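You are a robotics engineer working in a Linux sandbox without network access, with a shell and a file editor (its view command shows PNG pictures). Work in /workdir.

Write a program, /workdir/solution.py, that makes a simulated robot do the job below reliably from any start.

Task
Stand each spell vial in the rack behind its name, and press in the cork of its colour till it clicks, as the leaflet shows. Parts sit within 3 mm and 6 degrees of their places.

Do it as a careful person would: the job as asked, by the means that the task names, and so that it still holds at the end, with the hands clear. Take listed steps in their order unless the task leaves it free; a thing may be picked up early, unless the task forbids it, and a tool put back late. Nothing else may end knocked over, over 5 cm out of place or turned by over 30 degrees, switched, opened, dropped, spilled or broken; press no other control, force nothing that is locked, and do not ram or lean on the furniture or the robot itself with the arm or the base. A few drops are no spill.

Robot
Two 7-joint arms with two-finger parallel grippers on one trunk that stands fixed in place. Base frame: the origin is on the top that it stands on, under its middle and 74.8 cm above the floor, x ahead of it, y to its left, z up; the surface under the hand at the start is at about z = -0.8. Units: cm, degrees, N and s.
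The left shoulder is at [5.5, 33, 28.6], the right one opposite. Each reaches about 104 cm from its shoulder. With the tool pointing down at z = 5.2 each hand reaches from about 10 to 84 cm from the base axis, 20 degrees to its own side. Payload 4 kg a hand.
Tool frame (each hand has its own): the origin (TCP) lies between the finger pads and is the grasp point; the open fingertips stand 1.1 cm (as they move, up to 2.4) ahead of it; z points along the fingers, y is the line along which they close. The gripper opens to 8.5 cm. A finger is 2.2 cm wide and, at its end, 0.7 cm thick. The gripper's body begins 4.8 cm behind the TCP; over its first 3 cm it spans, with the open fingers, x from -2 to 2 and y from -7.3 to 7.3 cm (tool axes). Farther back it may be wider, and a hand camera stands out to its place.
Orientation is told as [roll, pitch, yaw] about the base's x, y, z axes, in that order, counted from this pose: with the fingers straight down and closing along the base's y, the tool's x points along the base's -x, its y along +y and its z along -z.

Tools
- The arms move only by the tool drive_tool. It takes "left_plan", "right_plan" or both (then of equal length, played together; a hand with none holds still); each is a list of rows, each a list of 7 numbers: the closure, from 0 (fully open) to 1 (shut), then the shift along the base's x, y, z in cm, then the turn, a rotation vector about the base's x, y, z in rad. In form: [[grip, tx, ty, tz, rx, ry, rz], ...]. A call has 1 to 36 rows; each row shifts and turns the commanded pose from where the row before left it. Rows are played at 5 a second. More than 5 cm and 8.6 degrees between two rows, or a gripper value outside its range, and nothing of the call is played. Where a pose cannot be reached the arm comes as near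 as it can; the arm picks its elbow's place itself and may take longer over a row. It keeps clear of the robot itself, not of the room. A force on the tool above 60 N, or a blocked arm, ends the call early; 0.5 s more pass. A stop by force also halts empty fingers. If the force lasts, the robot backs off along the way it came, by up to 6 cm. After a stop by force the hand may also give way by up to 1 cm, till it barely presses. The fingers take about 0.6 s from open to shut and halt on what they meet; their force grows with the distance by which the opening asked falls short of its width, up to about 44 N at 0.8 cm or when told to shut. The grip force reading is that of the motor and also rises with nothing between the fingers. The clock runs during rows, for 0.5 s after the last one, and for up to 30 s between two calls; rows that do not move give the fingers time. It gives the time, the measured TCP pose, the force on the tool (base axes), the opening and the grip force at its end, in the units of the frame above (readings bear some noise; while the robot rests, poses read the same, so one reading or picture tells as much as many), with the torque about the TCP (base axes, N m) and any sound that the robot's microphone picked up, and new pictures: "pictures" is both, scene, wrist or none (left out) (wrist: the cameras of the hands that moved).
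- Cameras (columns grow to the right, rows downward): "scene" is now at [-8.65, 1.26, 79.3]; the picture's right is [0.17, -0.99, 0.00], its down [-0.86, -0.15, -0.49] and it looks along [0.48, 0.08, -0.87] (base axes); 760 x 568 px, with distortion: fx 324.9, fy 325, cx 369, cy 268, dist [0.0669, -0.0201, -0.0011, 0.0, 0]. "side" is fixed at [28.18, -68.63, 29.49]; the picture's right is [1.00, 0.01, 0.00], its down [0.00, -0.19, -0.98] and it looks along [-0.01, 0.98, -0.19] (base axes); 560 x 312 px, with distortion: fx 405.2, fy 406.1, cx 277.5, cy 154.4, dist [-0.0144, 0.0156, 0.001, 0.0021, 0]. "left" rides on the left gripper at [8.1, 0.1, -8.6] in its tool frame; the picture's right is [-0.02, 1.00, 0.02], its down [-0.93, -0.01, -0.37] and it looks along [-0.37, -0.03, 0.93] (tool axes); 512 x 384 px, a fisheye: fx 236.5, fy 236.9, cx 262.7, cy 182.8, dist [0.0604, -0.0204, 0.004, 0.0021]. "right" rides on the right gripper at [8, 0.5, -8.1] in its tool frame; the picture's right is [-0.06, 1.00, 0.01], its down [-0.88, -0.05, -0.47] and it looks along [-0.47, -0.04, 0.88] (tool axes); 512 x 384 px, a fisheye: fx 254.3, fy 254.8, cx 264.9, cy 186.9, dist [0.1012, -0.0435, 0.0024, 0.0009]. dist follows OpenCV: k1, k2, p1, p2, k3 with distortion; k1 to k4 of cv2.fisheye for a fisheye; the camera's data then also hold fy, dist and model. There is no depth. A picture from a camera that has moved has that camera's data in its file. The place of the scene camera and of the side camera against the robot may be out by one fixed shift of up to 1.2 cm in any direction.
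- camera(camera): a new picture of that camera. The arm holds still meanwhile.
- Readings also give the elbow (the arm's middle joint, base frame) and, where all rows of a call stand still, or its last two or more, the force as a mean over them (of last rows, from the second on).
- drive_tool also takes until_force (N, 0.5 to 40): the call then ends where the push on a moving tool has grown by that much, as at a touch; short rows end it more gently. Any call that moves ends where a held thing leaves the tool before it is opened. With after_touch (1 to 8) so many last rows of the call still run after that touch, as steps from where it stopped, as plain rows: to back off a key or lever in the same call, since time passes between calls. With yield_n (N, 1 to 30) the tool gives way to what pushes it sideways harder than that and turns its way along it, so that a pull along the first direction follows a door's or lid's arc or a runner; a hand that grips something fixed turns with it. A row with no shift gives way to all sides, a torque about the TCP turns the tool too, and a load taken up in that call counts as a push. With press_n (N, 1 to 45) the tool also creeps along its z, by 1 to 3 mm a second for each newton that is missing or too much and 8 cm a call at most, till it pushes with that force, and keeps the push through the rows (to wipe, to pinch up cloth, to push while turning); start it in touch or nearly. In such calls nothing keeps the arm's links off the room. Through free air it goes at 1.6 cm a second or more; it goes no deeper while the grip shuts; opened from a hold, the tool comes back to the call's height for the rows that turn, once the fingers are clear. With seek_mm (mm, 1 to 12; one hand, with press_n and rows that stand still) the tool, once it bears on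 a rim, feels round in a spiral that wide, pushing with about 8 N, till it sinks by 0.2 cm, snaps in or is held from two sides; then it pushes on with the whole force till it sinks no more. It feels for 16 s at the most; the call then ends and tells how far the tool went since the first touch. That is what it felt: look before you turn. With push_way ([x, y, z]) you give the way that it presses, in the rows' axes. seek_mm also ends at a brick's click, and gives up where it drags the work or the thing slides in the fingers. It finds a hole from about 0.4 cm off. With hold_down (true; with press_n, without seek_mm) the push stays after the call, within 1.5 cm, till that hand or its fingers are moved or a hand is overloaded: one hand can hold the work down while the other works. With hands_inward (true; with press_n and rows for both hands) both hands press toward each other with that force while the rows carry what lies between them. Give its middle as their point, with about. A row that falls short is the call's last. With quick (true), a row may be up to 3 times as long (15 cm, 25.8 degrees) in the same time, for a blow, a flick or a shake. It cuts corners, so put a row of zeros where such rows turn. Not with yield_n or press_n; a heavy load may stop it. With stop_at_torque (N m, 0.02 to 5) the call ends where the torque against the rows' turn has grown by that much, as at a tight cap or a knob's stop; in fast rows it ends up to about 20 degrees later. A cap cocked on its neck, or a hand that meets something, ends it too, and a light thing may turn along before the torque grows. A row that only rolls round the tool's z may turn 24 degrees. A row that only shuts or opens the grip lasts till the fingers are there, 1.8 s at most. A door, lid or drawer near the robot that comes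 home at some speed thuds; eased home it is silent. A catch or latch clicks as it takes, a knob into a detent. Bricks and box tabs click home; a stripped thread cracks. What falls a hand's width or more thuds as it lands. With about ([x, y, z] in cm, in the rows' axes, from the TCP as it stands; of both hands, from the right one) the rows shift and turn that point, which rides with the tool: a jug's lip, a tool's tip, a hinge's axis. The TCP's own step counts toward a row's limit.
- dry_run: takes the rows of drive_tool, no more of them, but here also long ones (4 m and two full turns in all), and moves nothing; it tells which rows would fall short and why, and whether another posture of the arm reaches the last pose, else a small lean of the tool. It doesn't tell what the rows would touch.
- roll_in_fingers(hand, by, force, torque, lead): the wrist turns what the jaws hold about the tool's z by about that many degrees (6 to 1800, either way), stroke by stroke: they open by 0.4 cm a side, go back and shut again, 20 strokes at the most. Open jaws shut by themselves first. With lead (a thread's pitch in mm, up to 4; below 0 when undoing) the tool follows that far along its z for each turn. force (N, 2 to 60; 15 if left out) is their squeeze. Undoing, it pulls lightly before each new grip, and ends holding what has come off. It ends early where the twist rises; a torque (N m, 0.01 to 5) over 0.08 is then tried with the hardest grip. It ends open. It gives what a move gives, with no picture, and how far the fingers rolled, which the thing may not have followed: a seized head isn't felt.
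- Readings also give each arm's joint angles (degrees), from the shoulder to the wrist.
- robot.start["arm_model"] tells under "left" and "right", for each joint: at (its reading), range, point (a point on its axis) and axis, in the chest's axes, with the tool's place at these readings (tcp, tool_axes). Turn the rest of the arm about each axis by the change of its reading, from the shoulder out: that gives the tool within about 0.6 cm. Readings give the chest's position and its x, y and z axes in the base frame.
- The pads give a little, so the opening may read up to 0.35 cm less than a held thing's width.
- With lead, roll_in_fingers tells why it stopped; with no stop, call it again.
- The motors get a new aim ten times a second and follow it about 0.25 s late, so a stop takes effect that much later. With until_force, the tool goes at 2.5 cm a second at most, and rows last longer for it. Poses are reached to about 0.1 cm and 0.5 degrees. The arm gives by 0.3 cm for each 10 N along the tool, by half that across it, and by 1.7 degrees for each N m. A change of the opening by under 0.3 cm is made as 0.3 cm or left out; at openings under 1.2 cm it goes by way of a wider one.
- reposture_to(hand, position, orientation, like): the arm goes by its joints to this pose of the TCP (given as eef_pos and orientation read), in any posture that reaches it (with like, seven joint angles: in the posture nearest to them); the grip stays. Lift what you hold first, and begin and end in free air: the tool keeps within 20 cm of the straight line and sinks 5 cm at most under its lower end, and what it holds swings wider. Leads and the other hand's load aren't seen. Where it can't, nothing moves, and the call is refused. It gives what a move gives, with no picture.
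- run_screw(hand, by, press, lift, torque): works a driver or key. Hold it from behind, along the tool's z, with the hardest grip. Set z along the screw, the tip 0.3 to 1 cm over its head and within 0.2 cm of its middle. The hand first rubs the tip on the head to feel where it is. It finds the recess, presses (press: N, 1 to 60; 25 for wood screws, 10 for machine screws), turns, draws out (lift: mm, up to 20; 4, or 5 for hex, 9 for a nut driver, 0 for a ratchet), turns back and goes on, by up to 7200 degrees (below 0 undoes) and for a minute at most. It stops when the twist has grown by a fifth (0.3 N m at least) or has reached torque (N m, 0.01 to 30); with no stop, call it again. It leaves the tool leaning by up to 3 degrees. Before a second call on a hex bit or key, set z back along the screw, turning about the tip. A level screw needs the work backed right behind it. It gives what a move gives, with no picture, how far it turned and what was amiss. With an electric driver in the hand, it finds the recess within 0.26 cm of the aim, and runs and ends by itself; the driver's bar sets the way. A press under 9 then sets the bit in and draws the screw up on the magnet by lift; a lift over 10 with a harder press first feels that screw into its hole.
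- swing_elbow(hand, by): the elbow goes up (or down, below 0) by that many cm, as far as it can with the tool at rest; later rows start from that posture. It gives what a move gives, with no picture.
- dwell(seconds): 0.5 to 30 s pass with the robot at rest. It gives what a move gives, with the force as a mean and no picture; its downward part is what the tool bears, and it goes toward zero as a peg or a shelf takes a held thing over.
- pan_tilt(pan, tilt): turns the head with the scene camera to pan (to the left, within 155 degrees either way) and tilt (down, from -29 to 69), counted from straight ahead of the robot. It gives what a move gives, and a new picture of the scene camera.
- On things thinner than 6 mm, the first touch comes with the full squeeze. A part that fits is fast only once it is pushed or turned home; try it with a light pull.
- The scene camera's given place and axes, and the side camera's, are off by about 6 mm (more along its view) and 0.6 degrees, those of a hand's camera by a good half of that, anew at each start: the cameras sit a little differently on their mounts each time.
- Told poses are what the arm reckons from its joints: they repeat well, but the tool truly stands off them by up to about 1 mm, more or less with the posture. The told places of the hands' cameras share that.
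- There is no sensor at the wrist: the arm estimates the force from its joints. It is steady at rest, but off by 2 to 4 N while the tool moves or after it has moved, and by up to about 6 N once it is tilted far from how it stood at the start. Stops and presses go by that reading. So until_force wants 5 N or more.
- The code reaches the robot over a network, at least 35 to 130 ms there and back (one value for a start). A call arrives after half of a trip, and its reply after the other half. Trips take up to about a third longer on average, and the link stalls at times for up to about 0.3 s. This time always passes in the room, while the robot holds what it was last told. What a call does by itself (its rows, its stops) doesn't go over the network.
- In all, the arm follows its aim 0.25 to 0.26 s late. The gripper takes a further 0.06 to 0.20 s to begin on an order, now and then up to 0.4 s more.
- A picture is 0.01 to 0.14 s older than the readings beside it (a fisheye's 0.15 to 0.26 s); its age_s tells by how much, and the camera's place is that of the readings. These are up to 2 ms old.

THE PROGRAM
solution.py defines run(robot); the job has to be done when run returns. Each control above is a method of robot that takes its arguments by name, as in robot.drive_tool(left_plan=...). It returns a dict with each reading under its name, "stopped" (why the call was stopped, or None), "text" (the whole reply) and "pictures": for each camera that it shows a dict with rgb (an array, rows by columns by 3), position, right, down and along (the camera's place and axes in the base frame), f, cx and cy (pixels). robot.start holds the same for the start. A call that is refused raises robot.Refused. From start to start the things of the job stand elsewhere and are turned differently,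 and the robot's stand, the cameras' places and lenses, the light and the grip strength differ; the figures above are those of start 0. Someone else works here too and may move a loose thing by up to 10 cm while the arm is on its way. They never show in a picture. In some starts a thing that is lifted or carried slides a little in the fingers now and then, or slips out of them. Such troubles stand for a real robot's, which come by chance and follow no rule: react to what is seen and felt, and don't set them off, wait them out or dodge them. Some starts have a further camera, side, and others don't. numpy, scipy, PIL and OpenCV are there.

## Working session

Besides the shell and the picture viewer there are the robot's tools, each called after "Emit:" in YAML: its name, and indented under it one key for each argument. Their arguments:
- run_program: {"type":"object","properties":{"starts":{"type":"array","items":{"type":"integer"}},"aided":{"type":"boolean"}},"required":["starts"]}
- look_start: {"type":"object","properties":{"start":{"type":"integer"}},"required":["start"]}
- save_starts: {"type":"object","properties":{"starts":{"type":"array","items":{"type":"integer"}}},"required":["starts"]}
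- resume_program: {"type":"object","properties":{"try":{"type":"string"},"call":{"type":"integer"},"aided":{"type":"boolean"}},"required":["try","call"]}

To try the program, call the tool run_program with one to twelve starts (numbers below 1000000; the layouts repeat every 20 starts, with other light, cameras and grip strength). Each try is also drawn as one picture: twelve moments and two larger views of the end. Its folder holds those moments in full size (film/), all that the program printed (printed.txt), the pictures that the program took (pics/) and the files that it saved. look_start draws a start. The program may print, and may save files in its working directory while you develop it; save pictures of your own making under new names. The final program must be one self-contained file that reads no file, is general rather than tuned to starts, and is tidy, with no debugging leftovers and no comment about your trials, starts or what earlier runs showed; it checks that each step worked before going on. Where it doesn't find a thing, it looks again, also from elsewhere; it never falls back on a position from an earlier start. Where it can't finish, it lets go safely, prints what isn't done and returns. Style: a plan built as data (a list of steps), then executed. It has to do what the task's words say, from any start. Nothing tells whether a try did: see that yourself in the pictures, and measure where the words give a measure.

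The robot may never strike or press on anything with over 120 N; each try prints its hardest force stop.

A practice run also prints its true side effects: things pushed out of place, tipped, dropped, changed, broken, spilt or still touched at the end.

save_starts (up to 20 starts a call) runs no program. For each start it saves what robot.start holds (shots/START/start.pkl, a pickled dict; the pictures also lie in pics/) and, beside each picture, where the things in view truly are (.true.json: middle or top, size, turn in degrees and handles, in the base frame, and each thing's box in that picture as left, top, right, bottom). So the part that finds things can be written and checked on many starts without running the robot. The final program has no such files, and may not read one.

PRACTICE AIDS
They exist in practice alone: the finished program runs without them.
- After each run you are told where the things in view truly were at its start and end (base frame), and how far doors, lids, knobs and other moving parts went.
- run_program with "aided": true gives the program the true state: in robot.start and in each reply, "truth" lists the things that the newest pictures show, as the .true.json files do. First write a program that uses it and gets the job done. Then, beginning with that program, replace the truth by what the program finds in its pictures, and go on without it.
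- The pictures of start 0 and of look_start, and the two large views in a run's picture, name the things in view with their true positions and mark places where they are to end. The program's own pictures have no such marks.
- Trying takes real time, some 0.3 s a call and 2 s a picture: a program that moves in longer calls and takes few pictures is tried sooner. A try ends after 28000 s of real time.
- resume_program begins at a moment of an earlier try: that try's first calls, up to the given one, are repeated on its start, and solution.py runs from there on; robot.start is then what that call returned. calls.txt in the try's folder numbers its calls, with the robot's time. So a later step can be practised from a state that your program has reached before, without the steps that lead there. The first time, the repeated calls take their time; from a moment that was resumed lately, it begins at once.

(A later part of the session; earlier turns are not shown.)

```bash
cd /workdir && cat src/40_motion.py src/50_bench.py
```

```text
# ---------------------------------------------------------------- the arms

FULL_GAP, PICK_GAP, RELEASE_GAP = 8.55, 4.6, 3.8
TOUCH_FORCE = 7

# Bends of shoulder, elbow and wrist.
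READY_BENDS = (15.0, 85.0, 80.0)    # tool down, higher than the leaflet
TUCKED_BENDS = (0.0, 85.0, 108.0)   # drawn in toward the shoulder
PARKED_BENDS = (0.0, 12.0, 110.0)   # above all that the other arm sweeps
PARKED_INWARD = 40.0

# Shares of the way and of the turn: the hand turns all along, midway, first or last.
TURN_TIMINGS = [[(0, 0), *corners, (1, 1)] for corners in ([], [(0.5, 0), (0.5, 1)], [(0, 1)], [(1, 0)])]
BULGES = (0, 4, -4, 9, -9)
WIDE_BERTH, NARROW_BERTH = 2.2, 0.7


def tip_length(gap):
    """How far the fingertips stand ahead of the TCP at an opening."""
    return np.sqrt(5.7 ** 2 - (gap / 2 - 0.6) ** 2) - 3.3


def hand_boxes(gap):
    """The hand's outline as rounded boxes (middle, half size, rounding) in the tool frame."""
    tip, pad = tip_length(gap), gap / 2
    finger = [(-1.1, 1.1, pad, pad + 0.9, tip - 1.2, tip, 0),
              (-1.1, 1.1, pad, pad + 1.5, tip - 3.8, tip - 1.2, 0),
              (-1.8, 1.8, pad, pad + 3.3, tip - 5.4, tip - 3.5, 0),
              (-2.0, 2.0, 0, min(pad + 4.3, 7.3), -5.0, tip - 5.4, 0),
              (-2.0, 2.0, 0, max(pad + 3.1, 6.8), -9.0, -5.0, 0)]
    boxes = np.array(finger + [(a, b, -d, -c, e, f, r) for a, b, c, d, e, f, r in finger] + [
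        (0, 0, 0, 0, -22, -11, 3.9), (0, 0, 0, 0, -32, -25, 5.2),
        (-5.8, -3, -1.9, 1.9, -11.7, -7.3, 0), (3.5, 10.5, -2.2, 2.2, -12.2, -7.2, 0),
        (3.5, 8.2, -4.7, 4.7, -16, -13.3, 0)])
    low, high = boxes[:, 0:6:2], boxes[:, 1:6:2]
    return (low + high) / 2, (high - low) / 2, boxes[:, 6]


@dataclass
class Room:
    """What a hand must keep off: spheres (x, y, z, radius) and the table's top."""
    spheres: np.ndarray
    table: float

    def clearance(self, pose, gap, load=None):
        """The least distance from the hand, and from a part that it holds, up to 4 cm."""
        middle, half, rounding = hand_boxes(gap)
        axes = pose.axes
        lowest = pose.pos[2] + middle @ axes[2] - half @ np.abs(axes[2]) - rounding - self.table
        least = min(4.0, 4 * lowest[[0, 1, 5, 6]].min(), np.delete(lowest, [0, 1, 5, 6]).min())
        local, radius = (self.spheres[:, :3] - pose.pos) @ axes, self.spheres[:, 3]
        near = (np.hypot(local[:, 0], local[:, 1]) - radius < 15) & (local[:, 2] - radius < 12)
        if near.any():
            local, radius = local[near, None], radius[near, None]
            outside = np.maximum(np.abs(local - middle) - half, 0)
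            least = min(least, (np.linalg.norm(outside, axis=2) - rounding - radius).min())
            if load is not None:
                held = load.spheres()
                reach = np.linalg.norm(local - held[:, :3], axis=2) - held[:, 3] - radius
                least = min(least, reach.min())
        return least


def blend(a, b, share, turn_share=None):
    turn_share = share if turn_share is None else turn_share
    return Pose(a.pos + share * (b.pos - a.pos), a.yaw + turn_share * (b.yaw - a.yaw),
                a.tilt + turn_share * (b.tilt - a.tilt), a.roll + turn_share * (b.roll - a.roll))


def closure(gap):
    return float(np.clip(1 - gap / FULL_GAP, 0, 1))


def row_between(a, b, gap):
    return [closure(gap), *map(float, b.pos - a.pos),
            *map(float, (b.turn * a.turn.inv()).as_rotvec())]


def rows_along(path, gap, stride, swing=8.0):
    """Rows of drive_tool that lead through the poses of a path."""
    rows = []
    for a, b in zip(path, path[1:]):
        b = replace(b, yaw=a.yaw + wrap(b.yaw - a.yaw))
        turn = np.degrees((b.turn * a.turn.inv()).magnitude())
        count = int(max(np.linalg.norm(b.pos - a.pos) / stride, turn / swing)) + 1
        steps = [blend(a, b, k / count) for k in range(count + 1)]
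        rows += [row_between(p, q, gap) for p, q in zip(steps, steps[1:])]
    return rows


class Link:
    """The robot, its newest readings and the count of clicks that it has heard."""

    def __init__(self, robot):
        self.robot, self.readings, self.clicks = robot, dict(robot.start), 0

    def call(self, control, **arguments):
        try:
            reply = getattr(self.robot, control)(**arguments)
        except self.robot.Refused as refusal:
            raise Trouble(f"{control} was refused: {refusal}") from None
        self.readings.update(reply)
        self.clicks += any(line.startswith("heard") and ("snap" in line or "click" in line)
                           for line in reply["text"].splitlines())
        return reply


class Arm:
    """One arm: what it reaches with its elbow up, and how it gets there."""

    def __init__(self, link, hand):
        self.link, self.hand, self.camera = link, hand, Camera()
        self.side = 1 if hand == "left" else -1
        self.model = link.readings["arm_model"][hand]
        self.chest = np.array(link.readings["chest position"])
        points = np.vstack([self.model["point"], self.model["tcp"]]) + self.chest
        self.shoulder = np.append(points[0, :2], points[1, 2])
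        self.upper, self.fore, self.wrist = np.linalg.norm(np.diff(points[1::2], axis=0), axis=1)
        self.gap = FULL_GAP         # the opening asked for
        self.load = None            # the part in the fingers, in the tool frame
        self.parked = False

    def reading(self, name):
        return self.link.readings[f"{self.hand}_{name}"]

    @property
    def pose(self):
        roll, tilt, yaw = self.reading("orientation")
        return Pose(np.array(self.reading("eef_pos"), float), yaw, tilt, roll)

    def grips(self, kind):
        return abs(self.reading("finger_gap") - 2 * RADIUS[kind]) < 0.4

    # -- reach

    def wrist_offset(self, pose):
        return pose.backed(self.wrist).pos - self.shoulder

    def twist(self, pose):
        """The last joint's turn from its stop, 0 to 360 degrees."""
        return (pose.yaw - bearing(self.wrist_offset(pose))) % 360

    def reach_limits(self, height):
        """How near and how far out the wrist may be at a height above the shoulder."""
        def leg(length, rise):
            return np.sqrt(max(length ** 2 - rise ** 2, 0))

        return max(20, leg(28.2, height), leg(self.fore, self.upper - height) - 3), leg(72, height)

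    def strain(self, *poses):
        """How awkward the worst of some poses is for the arm: 0 if easy, infinite if out of reach."""
        worst = 0.0
        for pose in poses:
            offset = self.wrist_offset(pose)
            span, out = np.linalg.norm(offset), np.hypot(offset[0], offset[1])
            near, far = self.reach_limits(offset[2])
            if not near < out < far:
                return np.inf
            rise = np.arctan2(offset[2], out) + np.arccos(
                (self.upper ** 2 + span ** 2 - self.fore ** 2) / (2 * self.upper * span))
            elbow = self.upper * (np.cos(rise) * heading(bearing(offset)) + np.sin(rise) * UP)
            bend, slack = angle_between(offset - elbow, pose.axes[:, 2]), abs(wrap(self.twist(pose)))
            if bend > 110 or slack < 12:
                return np.inf
            worst = max(worst, max(33 - span, span - 68, 0) / 4 + max(22 - bend, bend - 100, 0) / 12
                        + max(35 - slack, 0) / 20)
        return worst

    def in_reach(self, pose):
        """The pose, moved in or out if it lies too far from the shoulder or too near it."""
        offset = self.wrist_offset(pose)
        (near, far), out = self.reach_limits(offset[2]), np.hypot(offset[0], offset[1])
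        return pose.shifted((np.clip(out, near + 0.8, far - 0.8) - out) * heading(bearing(offset)))

    def crossing(self, a, b, timing, bulge, step):
        """Poses from one to another in steps of about a length, on a way that bulges to one side."""
        sideways = bulge * heading(bearing(b.pos - a.pos) + 90)
        lengths = apart(a.pos, b.pos) + abs(bulge), max(abs(b.yaw - a.yaw), abs(b.tilt - a.tilt)) / 2.2
        yield self.in_reach(a)
        for c, d in zip(np.array(timing), timing[1:]):
            for share, turn_share in np.linspace(c, d, int(max((d - c) * lengths) / step) + 2)[1:]:
                detour = min(1, 5 * share, 5 - 5 * share) * sideways
                yield self.in_reach(blend(a, b, share, turn_share).shifted(detour))

    def route(self, start, goal, room, gap, load=None, margins=(WIDE_BERTH, NARROW_BERTH)):
        """The lowest clear path, up, across and down, to a goal; None if there is none.

        A narrow way is taken in shorter steps, and so more slowly.
        """
        swept = wrap(bearing(self.wrist_offset(goal)) - bearing(self.wrist_offset(start)))
        goal = replace(goal, yaw=start.yaw + swept + self.twist(goal) - self.twist(start))
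        clearance = functools.partial(room.clearance, gap=2 * RADIUS[load.kind] if load else gap, load=load)
        ends, levels = [clearance(start), clearance(goal)], []
        for lift in (0, 1.5, 3, 5, 7, 10, 14, 19, 25):
            pair = [p.raised(max(start.pos[2], goal.pos[2]) + lift - p.pos[2]) for p in (start, goal)]
            if min(map(clearance, pair)) < min(0.3, *ends) - 0.2:
                break
            levels.append(pair)
        for margin, bulge, (a, b), timing in itertools.product(margins, BULGES, levels, TURN_TIMINGS):
            path = []
            for pose in self.crossing(a, b, timing, bulge, 1.55 * margin):
                near_ends = [end - 0.5 + apart(pose.pos, p.pos) / 3 for end, p in zip(ends, (start, goal))]
                if self.strain(pose) == np.inf or clearance(pose) < min(margin, *near_ends):
                    break
                path.append(pose)
            else:
                return path + [goal]
        return None

    def can_follow(self, path):
        """Ask the robot whether the arm gets along a path."""
        path = [self.pose] + path
        keep = np.unique(np.linspace(0, len(path) - 1, 36).round().astype(int))
        rows = [row_between(path[i], path[j], self.gap) for i, j in zip(keep, keep[1:])]
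        rows = rows[:np.searchsorted(np.cumsum([np.linalg.norm(row[4:]) for row in rows]), 12.0)]
        return "fall short" not in self.link.call("dry_run", **{f"{self.hand}_plan": rows})["text"]

    # -- moves

    def still(self, count):
        return [[closure(self.gap)] + [0.0] * 6 for _ in range(count)]

    def play(self, rows, pictures="none", **options):
        """Play rows till they end or are stopped."""
        while True:
            plan, rows = {f"{self.hand}_plan": rows[:36]}, rows[36:]
            reply = self.link.call("drive_tool", **plan, pictures="none" if rows else pictures, **options)
            if reply["stopped"] or not rows:
                return reply

    def drive(self, path, stride=3.6, rest=0, **options):
        return self.play(rows_along([self.pose] + path, self.gap, stride) + self.still(rest), **options)

    def follow(self, path, **options):
        """Move through poses, and make sure that the hand arrived."""
        reply = self.drive(path, **options)
        if reply["stopped"]:
            raise Trouble(f"the {self.hand} arm was {reply['stopped']}")
        miss = self.pose.turn * path[-1].turn.inv()
        if np.linalg.norm(self.pose.pos - path[-1].pos) > 0.8 or np.degrees(miss.magnitude()) > 3:
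            raise Trouble(f"the {self.hand} arm fell short of its goal")
        return reply

    def look_from(self, path, **options):
        """Follow a path and take a picture, once the hand is at rest at its end."""
        reply = self.follow(path, rest=3, pictures="wrist", **options)
        view, pose = View(reply["pictures"][self.hand], self.camera), self.pose
        corners = np.array(list(itertools.product((-1, 1), repeat=3)))
        middles, halves, _ = hand_boxes(self.reading("finger_gap"))
        for middle, half in zip(middles, halves):
            if middle[2] > -5:
                view.hide(pose.pos + (middle + corners * half) @ pose.axes.T)
        return view

    def way_to(self, goal, room):
        path = self.route(self.pose, goal, room, self.gap, self.load)
        if path is None:
            raise Trouble(f"the {self.hand} arm has no clear way to its goal")
        return path

    def touch(self, path):
        """Go slowly along a path till something is touched; tells whether it was."""
        return bool(self.drive(path, stride=0.3, until_force=TOUCH_FORCE)["stopped"])

    def set_gap(self, gap):
        self.gap = gap
        self.play(self.still(2))

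    def fold(self, azimuth, bends):
        """Go by the joints to an elbow-up posture in the upright plane of an azimuth."""
        joints = [float(-self.side * azimuth), bends[0], 0.0, bends[1], 0.0, bends[2], 130.0]
        place = np.array(self.model["tcp"])
        axes = Rotation.from_matrix(np.transpose(self.model["tool_axes"]) * [-1, 1, -1])
        for k in reversed(range(7)):
            point, axis = np.array(self.model["point"][k]), unit(np.array(self.model["axis"][k]))
            turn = Rotation.from_rotvec(axis * (joints[k] - self.model["at"][k]), degrees=True)
            place, axes = point + turn.apply(place - point), turn * axes
        reply = self.link.call("reposture_to", hand=self.hand, position=(place + self.chest).tolist(),
                               orientation=axes.as_euler("xyz", degrees=True).tolist(), like=joints)
        if reply["stopped"]:
            raise Trouble(f"the {self.hand} arm was {reply['stopped']}")
        self.parked = bends == PARKED_BENDS

    def park(self):
        """Rise clear of the work and fold up."""
        if self.parked:
            return
        if self.pose.pos[2] < 28:
            offset = self.wrist_offset(self.pose)
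            inward = min(58 - np.hypot(offset[0], offset[1]), 0) * heading(bearing(offset))
            self.drive([self.in_reach(self.pose.raised(30 - self.pose.pos[2]).shifted(inward))])
        for bends in (TUCKED_BENDS, PARKED_BENDS):
            self.fold(-self.side * PARKED_INWARD, bends)


def body_spheres(arms):
    """The columns of both arms and the head's mast, with the margin that the robot keeps."""
    columns = [(*arm.shoulder[:2], z, 5.8 if z < 20 else 7.5) for arm in arms for z in range(0, 60, 3)]
    foot = [(0, 0, 0, 6.5), (0, 0, 3, 6.3)] + [(x, y, 9, 1.9) for x in (0, 2, 4, 6) for y in (-1.3, 1.3)]
    mast = [(-0.25 * (z - 10), 0, z, 3.5) for z in range(10, 60, 3)]
    return np.array(columns + foot + mast, float)


# ---------------------------------------------------------------- what is known of the work

FAINT, LIKELY, SURE = 0.42, 0.55, 0.75     # ratings of a part
ELBOW_ROOM = 9.0                # free room taken for granted beside the kit and the robot
FINGER_ROOM = 3.5               # and beside a part that has been moved


class Bench:
    """The rack, the leaflet and the parts, as the pictures last showed them."""

    def __init__(self, rack, leaflet, body):
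        self.rack, self.leaflet, self.body = rack, leaflet, body
        self.hole_u = {}            # name: where along the rack its hole is
        self.loose = {}             # item: where it rests on the table
        self.last_seen = {}         # item: where to begin looking for it
        self.letdowns = defaultdict(list)       # item: places where it turned out not to be
        self.seated, self.clicked = set(), set()
        self.tried_grasps = []
        self.sides = np.array([-1.0, 1.0]) * (LEAFLET_HALF + ELBOW_ROOM)
        self.make_room(np.vstack([body[:, :3], rack.at([-RACK_HALF[0], RACK_HALF[0]], 0)]), ELBOW_ROOM)

    @property
    def table(self):
        return self.rack.origin[2] - RACK_HEIGHT

    def seat(self, item):
        """Where a part belongs."""
        foot = -SINK["vial"] + (HEIGHT["vial"] - SINK["cork"] if item.kind == "cork" else 0)
        return Part(item.kind, self.rack.at(self.hole_u[item.name], HOLE_V, foot + CORE[item.kind]))

    def knows(self, item):
        return item in self.loose or item in self.seated

    def forget(self, item, place):
        self.loose.pop(item, None)
        self.seated.discard(item)
        self.clicked.discard(item)
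        self.last_seen[item] = place
        self.letdowns[item].append(place)

    def things(self, *but):
        """Spheres for all that stands on the table, but for some items."""
        parts = {**self.loose, **{item: self.seat(item) for item in self.seated}}
        return np.vstack([self.body, rack_spheres(self.rack), leaflet_spheres(self.leaflet)]
                         + [part.spheres() for item, part in parts.items() if item not in but])

    def footings(self, *but):
        """The things' spheres that are near the table's top."""
        things = self.things(*but)
        return things[things[:, 2] < self.table + 12]

    def room(self, *but):
        """The things, and as huge spheres the walls that may stand beside and behind them."""
        walls = self.leaflet.at([*(self.sides + [-1e4, 1e4]), 0], [0, 0, LEAFLET_DEPTH + 1e4])
        return Room(np.vstack([self.things(*but), spheres_at(walls, 1e4)]), self.table)

    def free_spots(self, middle, reach, cell, margin, *but):
        """Points of the table near a place that lie a margin away from all things, and how far."""
        spots = Frame(np.append(middle[:2], self.table), 0).at(
            *np.meshgrid(spread(reach, cell), spread(reach, cell))).reshape(-1, 3)
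        things = self.footings(*but)
        distances, nearest = KDTree(things[:, :2]).query(spots[:, :2])
        free, (u, v) = distances - things[nearest, 3], self.leaflet.local(spots)
        keep = (free > margin) & (v < LEAFLET_DEPTH * (np.abs(u) > LEAFLET_HALF))
        return spots[keep], free[keep]

    def learn(self, views):
        """From the hands' first pictures: the cameras' errors, the rack, its order and the parts."""
        overviews = list({id(view.camera): view for view in reversed(views)}.values())
        _, rack = spot_rack(overviews[0], self.rack, 12, range(-30, 31, 2))
        rack, counts = fit_rack(views, rack, (0.9, 0.7, 0.5, 0.3, 0.2, 0.15),
                                [view.camera for view in overviews])
        if np.percentile(counts, 25) < 90:
            raise Trouble("the pictures of the rack do not agree")
        self.rack, likenesses = rack, 0
        for view in overviews:
            between_holes = rack.at(*np.meshgrid(HOLE_U[1:] - 2.5, HOLE_V + spread(1.5, 0.5)))
            grey = np.median(read(view.raw, view.project(between_holes)), axis=(0, 1))
            view.camera.gains = grey.mean() / grey
        for view in views:
            patches = view.colours(rack.at(HOLE_U[:, None] + spread(1.5, 0.5), np.mean(PATCH_V)))
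            likenesses = likenesses + np.array([likeness(patches, "colour", n).mean(1) for n in NAMES])
        self.hole_u = dict(zip(NAMES, HOLE_U[linear_sum_assignment(-likenesses)[1]]))
        near = Frame(np.append(self.leaflet.origin[:2], self.table), self.leaflet.yaw)
        _, self.leaflet = spot_leaflet(views, near, 3.2, range(-5, 6), 0.4)
        self.search(VIALS + CORKS, views, rack.at(0, -10), 42, LIKELY)

    def make_room(self, places, margin):
        """Take the room as free only beside what is known to stand in it."""
        across, _ = self.leaflet.local(places)
        self.sides = np.array([min(self.sides[0], across.min() - margin),
                               max(self.sides[1], across.max() + margin)])

    def search(self, items, views, middle, reach, least):
        """Look for items on the table round a place, and note those that are found.

        What has been seen before may since have fallen over.
        """
        spots, _ = self.free_spots(middle, reach, 0.45, 0.8, *items)
        views, finds = [view.without(self.things(*items)) for view in views], []
        for kind, leans in (("vial", (0, 90)), ("cork", (0, 90, 180))):
            for lean in leans:
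                sought = [i for i in items if i.kind == kind and (lean == 0 or i in self.last_seen)]
                for part in sightings(views, kind, [i.name for i in sought], spots, lean) if sought else []:
                    rated = beliefs(views, part)
                    finds += [(rated[item.name] * self.trust(item, part), item, part) for item in sought]
        found = {}
        for score, item, part in sorted(finds, key=lambda find: -find[0]):
            if score > least and item not in found and all(apart(part.core, p.core) > 2.4
                                                           for p in found.values()):
                as_laid_out = item not in self.last_seen and score > SURE
                self.make_room(part.core, ELBOW_ROOM if as_laid_out else FINGER_ROOM)
                found[item], self.last_seen[item] = part, part.core
        self.loose.update(found)

    def trust(self, item, part):
        """A sighting counts less if the part would have tipped, or if it was wrong there before."""
        lean = self.loose[item].lean if item in self.loose else 0
        letdowns = sum(apart(place, part.core) < 1.5 for place in self.letdowns[item])
        return 0.9 ** ((part.lean != lean) + letdowns)

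    def trace(self, item, views, middle, reach, least):
        """Seek a lost part on the table, and in its seat if it was lost near there."""
        self.search([other for other in VIALS + CORKS if not self.knows(other)], views, middle, reach, least)
        seat = self.seat(item)
        if not self.knows(item) and item in self.last_seen and apart(self.last_seen[item], seat.core) < 4:
            witnesses = [view for view in views[:2] if view.shows(seat.core)]
            if witnesses and all(self.shows_seated(item, view, least) for view in witnesses):
                self.seated.add(item)

    def refresh(self, item, view):
        """See from above a part whether it has tipped, and whether any near it have been moved."""
        place = self.loose[item].core
        self.search([item], [view], place, 2, SURE)
        unseen = [other for other, part in self.loose.items()
                  if apart(part.core, place) < 20 and beliefs([view], part)[other.name] < FAINT]
        self.search([other for other in unseen if other != item], [view], place, 9, SURE)

    def confirm(self, item, views, reach):
        """Measure a loose part anew; the last picture has to show that it is still there."""
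        part = refine(views, self.loose[item], item.name, reach)
        if beliefs(views[-1:], part)[item.name] < FAINT:
            self.forget(item, part.core)
            raise Trouble(f"{title(item)} is not where it was")
        self.loose[item] = part
        return part

    def shows_seated(self, item, view, least):
        part = refine([view], self.seat(item), item.name, 0.3)
        return beliefs([view], part)[item.name] > least

    def track_rack(self, view):
        """Measure the rack anew; where its edges are not as expected, see if it was moved."""
        rack, (count,) = fit_rack([view], self.rack, (0.4, 0.25, 0.15))
        if count < 60:
            _, moved = spot_rack(view, self.rack, 12, range(-44, 45, 2))
            moved, (other_count,) = fit_rack([view], moved, (0.5, 0.3, 0.15))
            if other_count > count + 25:
                rack, count = moved, other_count
        if count >= 45:
            self.rack = rack


# ---------------------------------------------------------------- how to take and put a part

GRIP_DEPTH, HOVER, LIFT = 1.4, 7.0, 3.2


def grasp_pose(part, yaw, tilt):
    """The fingers hold a part at its core, with their tips clear of what it rests on."""
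    pose = Pose(part.core, yaw, tilt).backed(GRIP_DEPTH)
    return above(pose, part.core[2] - rest_height(part.kind, part.lean))


def above(pose, ground):
    """The pose, raised if need be till gripping fingertips clear the ground."""
    lowest = pose.pos[2] + tip_length(2.5) * pose.axes[2, 2] - 1.1 * abs(pose.axes[2, 0])
    return pose.raised(max(ground + 0.3 - lowest, 0))


def upright_tilt(load):
    """The hand's tilt at which the part in it stands upright."""
    return round(float(np.degrees(np.arctan2(load.axis[0], -load.axis[2]))), 1)


def pose_cost(bench, arm, pose, room, gap, keenness):
    """How poor a pose is for taking or leaving a part; the camera best faces the rack's names."""
    strain = arm.strain(pose, pose.backed(HOVER), pose.raised(HOVER))
    if strain == np.inf:
        return strain
    free = min(room.clearance(p, gap) for p in (pose, pose.backed(3), pose.backed(HOVER), pose.raised(4)))
    askew = abs(wrap(pose.yaw - bench.rack.yaw - 90))
    return strain + 3 * max(1.2 - free, 0) + keenness * askew if free > 0.3 else np.inf


def grasps(bench, arm, item):
    """Options (cost, pose) for taking a loose part: the best few of each tilt."""
    part, room, options = bench.loose[item], bench.room(item), []
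    failed = [pose for pose in bench.tried_grasps if apart(pose.pos, part.core) < 2]

    def cost(pose):
        repeats = sum(abs(wrap(pose.yaw - old.yaw)) < 30 for old in failed)
        return pose_cost(bench, arm, pose, room, PICK_GAP, 0.01) + abs(pose.tilt) / 15 + 1.5 * repeats

    yaws = bearing(part.axis) + np.array([0, 180]) if part.lean == 90 else range(0, 360, 8)
    for tilt in (0, 15, -15, 25, -25, 35, -35, 42, -42) + ((48, -48, 55, -55) if part.lean else ()):
        poses = [grasp_pose(part, yaw, tilt) for yaw in yaws]
        options += by_cost((cost(pose), pose) for pose in poses)[:4]
    return options


def seatings(bench, arm, item, load):
    """Options (cost, pose) in which the hand has its load in its seat."""
    tilt, room = upright_tilt(load), bench.room(item, Item(item.name, "vial"))
    poses = [Pose(np.zeros(3), yaw, tilt).bringing(load, bench.seat(item).core)
             for yaw in range(0, 360, 12) if abs(tilt) < 28]
    return by_cost((pose_cost(bench, arm, pose, room, RELEASE_GAP, 0.02), pose) for pose in poses)[:4]


def stopovers(bench, arms, arm, item, load):
    """Options (cost, pose) for putting a load down in a handy place, standing if it can be done."""
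    room, front = bench.room(item), bench.rack.at(0, -10)
    spots, free = bench.free_spots(front, 27, 3.0, 2.5, item)
    on_table = Delaunay(bench.footings(item)[:, :2]).find_simplex(spots[:, :2]) >= 0
    costs = np.where(on_table, np.maximum(7 - free, 0) / 2 + apart(spots, front) / 15, np.inf)

    def ways_down(spot):
        for lean, yaw in itertools.product((0, 90, -90), range(0, 360, 30)):
            tilt = wrap(upright_tilt(load) + lean)
            if abs(tilt) > 57:
                continue
            pose = Pose(spot, yaw, tilt).bringing(load, spot + rest_height(load.kind, abs(lean)) * UP)
            part, pose = pose.to_base(load), above(pose, bench.table)
            retakes = ([grasp_pose(part, bearing(part.axis), 55)] if lean else
                       [grasp_pose(part, bench.rack.yaw + turn, 0) for turn in (0, 90, 180)])
            retaking = min(pose_cost(bench, a, grasp, room, PICK_GAP, 0) for a in arms for grasp in retakes)
            yield pose_cost(bench, arm, pose, room, PICK_GAP, 0) + retaking + abs(lean) / 10, pose

    return by_cost((spot_cost + cost, pose) for spot_cost, spot in by_cost(zip(costs, spots))[:30:3]
                   for cost, pose in by_cost(ways_down(spot))[:2])[:6]


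def transfers(bench, arms, item):
    """Ways (arm, path) to bring a loose part to its seat or else to a stopover, the best first.

    A path begins above the part, with the grasp as its second pose.
    """
    part, room = bench.loose[item], bench.room(item)
    takes = [(cost + 0.8 * arm.parked, arm, pose) for arm in arms for cost, pose in grasps(bench, arm, item)]
    for endings in (functools.partial(seatings, bench), functools.partial(stopovers, bench, arms)):
        known, options = {}, []
        for cost, arm, grasp in takes:
            load = grasp.to_tool(part)
            hold = arm, upright_tilt(load)
            if hold not in known:
                known[hold] = endings(arm, item, load)
            if known[hold]:
                options.append((cost + known[hold][0][0], arm, grasp, load, known[hold]))
        for _, arm, grasp, load, ends in by_cost(options)[:16]:
            routes = (arm.route(grasp.raised(LIFT), end.raised(SINK[item.kind] + LIFT), room, 0, load,
                                margins=[2 * NARROW_BERTH]) for _, end in ends)
            carry = next(filter(None, routes), None)
            if carry:
                yield arm, [grasp.backed(HOVER), grasp] + carry
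```

```bash
cd /workdir && cat src/60_job.py
```

```text
# ---------------------------------------------------------------- the steps

# Where a hand looks at the rack from: toward its own side, back, height, turn and tilt.
RACK_VIEWPOINTS = [(-10, -3, 22, 10, 0), (2, -6, 20, 20, 22), (-4, 0, 11, 70, 0),
                   (-8, -3, 19, 140, 0), (2, -2, 10, 15, -18)]
# Places (u, v) by the rack from above which a missing part is sought.
LOOKOUTS = [(0, -12), (-20, -8), (20, -8), (-20, 7), (20, 7), (0, 8), (-16, -24), (16, -24), (36, -4)]
HEAD_TURNS = [(0, 62), (25, 58), (-25, 58), (0, 45)]
HARDEST_PRESS = 52


class Job:
    """The steps of the plan. Each does nothing if its work is done, and raises Trouble if it fails."""

    def __init__(self, robot):
        self.link = Link(robot)
        self.arms = [Arm(self.link, hand) for hand in ("right", "left")]
        self.arm = self.arms[0]     # the arm at work; the other one stays parked
        self.bench = None
        self.surveyed = False

    def survey(self, _):
        """Find the rack, the leaflet and all parts, and learn how the hands' cameras sit."""
        if self.surveyed:
            return
        with suppress(Trouble):
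            self.arms[0].park()
        for arm in reversed(self.arms):
            arm.park()
        self.bench = Bench(*self.look_round(), body_spheres(self.arms))
        self.bench.learn([view for arm in self.arms for view in self.look_at_rack(arm)])
        self.surveyed = True
        for item in VIALS + CORKS:
            with suppress(Trouble):
                self.find(item)

    def fit(self, item):
        """Stand a vial in its hole, or put a cork into its vial's mouth."""
        if not self.surveyed or (item in CORKS and Item(item.name, "vial") not in self.bench.seated):
            return
        for _ in range(5):
            self.find(item)
            if item in self.bench.seated:
                return
            self.pick(item)
            ends = seatings(self.bench, self.arm, item, self.arm.load)
            if ends:
                self.insert(item, ends)
            else:
                self.put_down(item)
        raise Trouble(f"{title(item)} cannot be taken so that it goes into its place")

    def press(self, cork):
        """Press a cork with the shut fingers till it clicks."""
        bench = self.bench
        if not self.surveyed or cork not in bench.seated or cork in bench.clicked:
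            return

        def on_top(yaw):
            return Pose(bench.seat(cork).at(HEIGHT["cork"] + tip_length(0)), yaw)

        room = bench.room()
        options = by_cost((pose_cost(bench, arm, on_top(yaw).raised(1.5), room, 0, 0.02) + 2 * arm.parked,
                           arm, on_top(yaw)) for arm in self.arms for yaw in range(0, 360, 12))
        path, view = self.approach(((arm, [top.raised(4), top]) for _, arm, top in options), PICK_GAP)
        self.check_seated(cork, view)
        arm, top, clicks = self.arm, on_top(path[0].yaw), self.link.clicks
        arm.set_gap(0)
        arm.follow([top.raised(1.5)])
        if not arm.touch([top.raised(1), top.raised(-1)]):
            bench.forget(cork, top.pos)
            raise Trouble(f"the fingers did not meet {title(cork)}")
        pushed = np.zeros(3)
        while self.link.clicks == clicks and pushed[2] > -4:
            force = np.array(arm.reading("contact_force"))
            if force[2] > HARDEST_PRESS:
                break
            push = np.append(0.02 * force[:2], -0.35 if force[2] < 35 else -0.22)
            pushed += push
            if arm.play([[1.0, *map(float, push / 2), 0.0, 0.0, 0.0]] * 2)["stopped"]:
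                break
        arm.play([[1.0, *map(float, shift), 0.0, 0.0, 0.0] for shift in [-pushed / 3] * 3 + [2 * UP]])
        if self.link.clicks == clicks:
            raise Trouble(f"{title(cork)} did not click")
        bench.clicked.add(cork)

    def inspect(self, _):
        """See that every cork that was pressed in is still in its place."""
        if not self.surveyed:
            return
        views = [self.look_at(self.bench.rack.at(u, 0, 2)) for u in (-7, 7)]
        self.bench.track_rack(views[-1])
        for cork in sorted(self.bench.clicked):
            if not any(self.bench.shows_seated(cork, view, LIKELY) for view in views):
                self.check_seated(cork, self.look_at(self.bench.seat(cork).core - 6 * UP))

    # -- getting about and looking

    def use(self, arm):
        for other in self.arms:
            if other is not arm:
                other.park()
        self.arm = arm
        if arm.parked:
            arm.fold(bearing(self.bench.rack.origin - arm.shoulder), READY_BENDS)

    def approach(self, options, gap):
        """Go to the start of the first (arm, path) that can be followed; gives that path and a view."""
        for arm, path in itertools.islice(options, 40):
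            self.use(arm)
            way = arm.route(arm.pose, path[0], self.bench.room(), gap, arm.load)
            if way and arm.can_follow(way + path[1:]):
                arm.gap = gap
                return path, arm.look_from(way)
        raise Trouble("no arm has a clear way there")

    def look_round(self):
        """The rack's and the leaflet's frames, as the head sees them."""
        for pan, tilt in HEAD_TURNS:
            view = View(self.link.call("pan_tilt", pan=pan, tilt=tilt)["pictures"]["scene"], Camera())
            ahead = Frame(np.array([35, 0, RACK_HEIGHT]), -90)
            rack_score, rack = spot_rack(view, ahead, 35, range(-180, 180, 3))
            behind = Frame(rack.at(0, 16, -RACK_HEIGHT), rack.yaw)
            leaflet_score, leaflet = spot_leaflet([view], behind, 16, range(-30, 31, 3), 0.7)
            if rack_score > 0.48 and leaflet_score > 0.33:
                return rack, leaflet
        raise Trouble("the rack and its leaflet are not to be seen")

    def look_at_rack(self, arm):
        views, rack, room = [], self.bench.rack, self.bench.room()
        for u, v, height, turn, tilt in RACK_VIEWPOINTS:
            place = rack.at(u * arm.side, v, height)
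            poses = [arm.in_reach(Pose(place, rack.yaw + 90 + arm.side * (turn + more), tilt * share))
                     for more in range(0, 61, 15) for share in (1, 0.5)]
            options = ((arm, [pose]) for pose in poses
                       if arm.strain(pose) < 1.5 and room.clearance(pose, FULL_GAP) > 3)
            with suppress(Trouble):
                views.append(self.approach(options, FULL_GAP)[1])
        if len(views) < 3:
            raise Trouble(f"the {arm.hand} hand cannot look at the rack from enough sides")
        return views

    def look_at(self, place):
        """A view of a place from above, by whichever hand gets there best."""
        options, room = [], self.bench.room()
        for arm, yaw, height in itertools.product(self.arms, range(0, 360, 20), (16, 23)):
            wanted = Pose(place + height * UP - 4 * heading(yaw), yaw)
            pose = arm.in_reach(wanted)
            if room.clearance(pose, FULL_GAP) > 2.5:
                askew = abs(wrap(yaw - self.bench.rack.yaw - 90))
                options.append((arm.strain(pose) + 1.5 * arm.parked + height / 10 + askew / 90
                                + apart(pose.pos, wanted.pos) / 4, arm, pose))
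        return self.approach(((arm, [pose]) for _, arm, pose in by_cost(options)), FULL_GAP)[1]

    def find(self, item):
        """If a part's place is not known, look for it: first where it was last, then all round."""
        bench, views = self.bench, []
        places = [bench.rack.at(u, v) for u, v in LOOKOUTS]
        if item in bench.last_seen:
            last = Frame(bench.last_seen[item], bench.rack.yaw)
            places = [last.at(-5, 0), last.at(5, 0)] + sorted(places, key=lambda p: apart(p, last.origin))
        for place in places:
            if bench.knows(item):
                return
            with suppress(Trouble):
                views.append(self.look_at(np.append(place[:2], bench.table)))
                bench.track_rack(views[-1])
                if len(views) > 1:
                    bench.trace(item, views, place, 22, SURE)
        if views and not bench.knows(item):
            bench.trace(item, views, bench.rack.at(0, -10), 45, LIKELY)
        if not bench.knows(item):
            raise Trouble(f"{title(item)} is not to be found")

    def check_seated(self, item, view):
        self.bench.track_rack(view)
        if not self.bench.shows_seated(item, view, FAINT):
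            self.bench.forget(item, self.bench.seat(item).core)
            raise Trouble(f"{title(item)} does not show in its place")

    # -- handling a part

    def pick(self, item):
        """Take a loose part, checking on the way down that it is still there."""
        bench = self.bench
        path, from_above = self.approach(transfers(bench, self.arms, item), PICK_GAP)
        arm, planned, expected = self.arm, path[1], bench.loose[item]
        bench.tried_grasps.append(planned)

        def grasp_for(part):
            swerve = wrap(2 * (bearing(part.axis) - planned.yaw)) / 2 if part.lean == 90 else 0
            return grasp_pose(part, planned.yaw + swerve, planned.tilt)

        bench.refresh(item, from_above)
        part = bench.confirm(item, [from_above], 1.2)
        grasp = grasp_for(part)
        if angle_between(part.axis, expected.axis) > 30:
            raise Trouble(f"{title(item)} does not lie as it did")
        if bench.room(item).clearance(grasp, PICK_GAP) < 0.1:
            raise Trouble(f"there is no room for the fingers at {title(item)}")
        close_up = arm.look_from([grasp.backed(HOVER - 1.5), grasp], stride=0.5, until_force=10)
        part = bench.confirm(item, [from_above, close_up], 0.3)
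        arm.set_gap(0)
        if not arm.grips(item.kind):
            bench.forget(item, part.core)
            raise Trouble(f"the fingers missed {title(item)}")
        held = arm.pose.to_tool(bench.loose.pop(item))
        arm.load = Part(item.kind, held.core * [1, 0, 1], unit(held.axis * [1, 0, 1]))
        arm.follow([arm.pose.raised(LIFT)], stride=1.5)

    def check_load(self, item, view):
        """See that the part is still held; gives how far it seems to have slid down in the fingers."""
        arm = self.arm
        if not arm.grips(item.kind):
            raise Trouble(f"{title(item)} has left the fingers")
        view = copy.copy(view)
        view.clear = np.ones_like(view.clear)
        held, most = arm.pose.to_base(arm.load), 0.4 * HEIGHT[item.kind]
        slid = refine([view], replace(held, core=held.core - most / 2 * UP), item.name, most / 2, UP[None])
        was, now = (ratings([view], part)[item.name] for part in (held, slid))
        slide = held.core[2] - slid.core[2]
        return slide if 0.25 < slide < most and now > max(1.2 * was, LIKELY) else 0.0

    def carry(self, item, ends):
        """Bring the load above the first of some (cost, pose) that can be reached.

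        Gives that pose, and how far the load has slid.
        """
        options = ((self.arm, [end.raised(SINK[item.kind] + LIFT), end]) for _, end in ends)
        path, view = self.approach(options, 0)
        slide = self.check_load(item, view)
        self.bench.track_rack(view)
        return path[1], slide

    def insert(self, item, ends):
        """Lower the load into its seat by sight and touch, let go, and see that it stays."""
        arm, bench, sink = self.arm, self.bench, SINK[item.kind]
        (end, slide), clicks = self.carry(item, ends), self.link.clicks

        def home():
            return end.bringing(arm.load, bench.seat(item).core)

        def height():
            return arm.pose.pos[2] - home().pos[2]

        for _ in range(3):
            aim = home().raised(sink + slide + 1)
            view = arm.look_from(arm.way_to(aim, bench.room()), stride=1.0, until_force=10)
            slide = self.check_load(item, view)
            bench.track_rack(view)
            if apart(aim.pos, home().pos) > 0.8:
                continue
            touched = arm.touch([home().raised(height() - 0.4), home().raised(-0.8)])
            if touched and height() > sink - 0.55 and arm.grips(item.kind):
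                arm.play(arm.still(3), press_n=10, seek_mm=5, push_way=[0, 0, -1])
            if touched and height() < max(sink - 0.55, slide + 0.4):
                break
            arm.follow([arm.pose.raised(sink + slide + 2 - height())], stride=1.0)
        else:
            raise Trouble(f"{title(item)} does not go into its place")
        view = self.let_go(RELEASE_GAP, lambda: bench.seated.add(item))
        if self.link.clicks > clicks and item in CORKS:
            bench.clicked.add(item)
        self.check_seated(item, view)

    def put_down(self, item):
        """Set the load on a free spot of the table."""
        arm, bench = self.arm, self.bench
        self.carry(item, stopovers(bench, self.arms, arm, item, arm.load))
        part = arm.pose.to_base(arm.load)
        drop = part.core[2] - rest_height(item.kind, part.lean) - bench.table
        if not arm.touch([arm.pose.raised(-drop - 0.8)]):
            raise Trouble("the table was not felt")
        part = replace(part, core=part.core - drop * UP)
        bench.confirm(item, [self.let_go(PICK_GAP, lambda: bench.loose.update({item: part}))], 1.2)

    def let_go(self, gap, note):
        """Open the fingers, note where the part is, and draw back; gives a view from there."""
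        self.arm.set_gap(gap)
        self.arm.load = None
        note()
        return self.arm.look_from([self.arm.pose.backed(HOVER)])

    def recover(self, item):
        """After trouble: put down what is still held, note what was lost, and get the hand clear."""
        arm = self.arm
        if arm.parked or self.bench is None:
            return
        if arm.load is not None:
            self.link.call("dwell", seconds=1.0)
            if arm.grips(item.kind):
                with suppress(Trouble):
                    self.put_down(item)
        if arm.load is not None:
            if arm.grips(item.kind):
                arm.touch([arm.pose.raised(self.bench.table - arm.pose.pos[2])])
            self.bench.forget(item, arm.pose.pos)
            arm.load = None
        arm.set_gap(max(arm.gap, RELEASE_GAP))
        if arm.pose.pos[2] < self.bench.table + 9:
            arm.drive([arm.pose.backed(HOVER)])

    def undone(self):
        if not self.surveyed:
            return ["the kit was not found"]
        return ([f"{title(item)} is not in its place" for item in VIALS + CORKS
                 if item not in self.bench.seated]
                + [f"{title(cork)} has not clicked" for cork in CORKS if cork not in self.bench.clicked])


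# ---------------------------------------------------------------- the plan

PLAN = ([("survey", None)]
        + [("fit", vial) for vial in VIALS]
        + [(action, cork) for cork in CORKS for action in ("fit", "press")]
        + [("inspect", None)])
TRIES, ROUNDS = 6, 2


def execute(job, action, item):
    for _ in range(TRIES):
        try:
            return getattr(job, action)(item)
        except Trouble as trouble:
            print(f"{action}: {trouble}")
            with suppress(Trouble):
                job.recover(item)


def run(robot):
    job = Job(robot)
    for _ in range(ROUNDS):
        for action, item in PLAN:
            execute(job, action, item)
        if not job.undone():
            break
    with suppress(Trouble):
        job.arm.park()
    print("Not done: " + "; ".join(job.undone()) if job.undone() else "All vials stand corked in the rack.")
```

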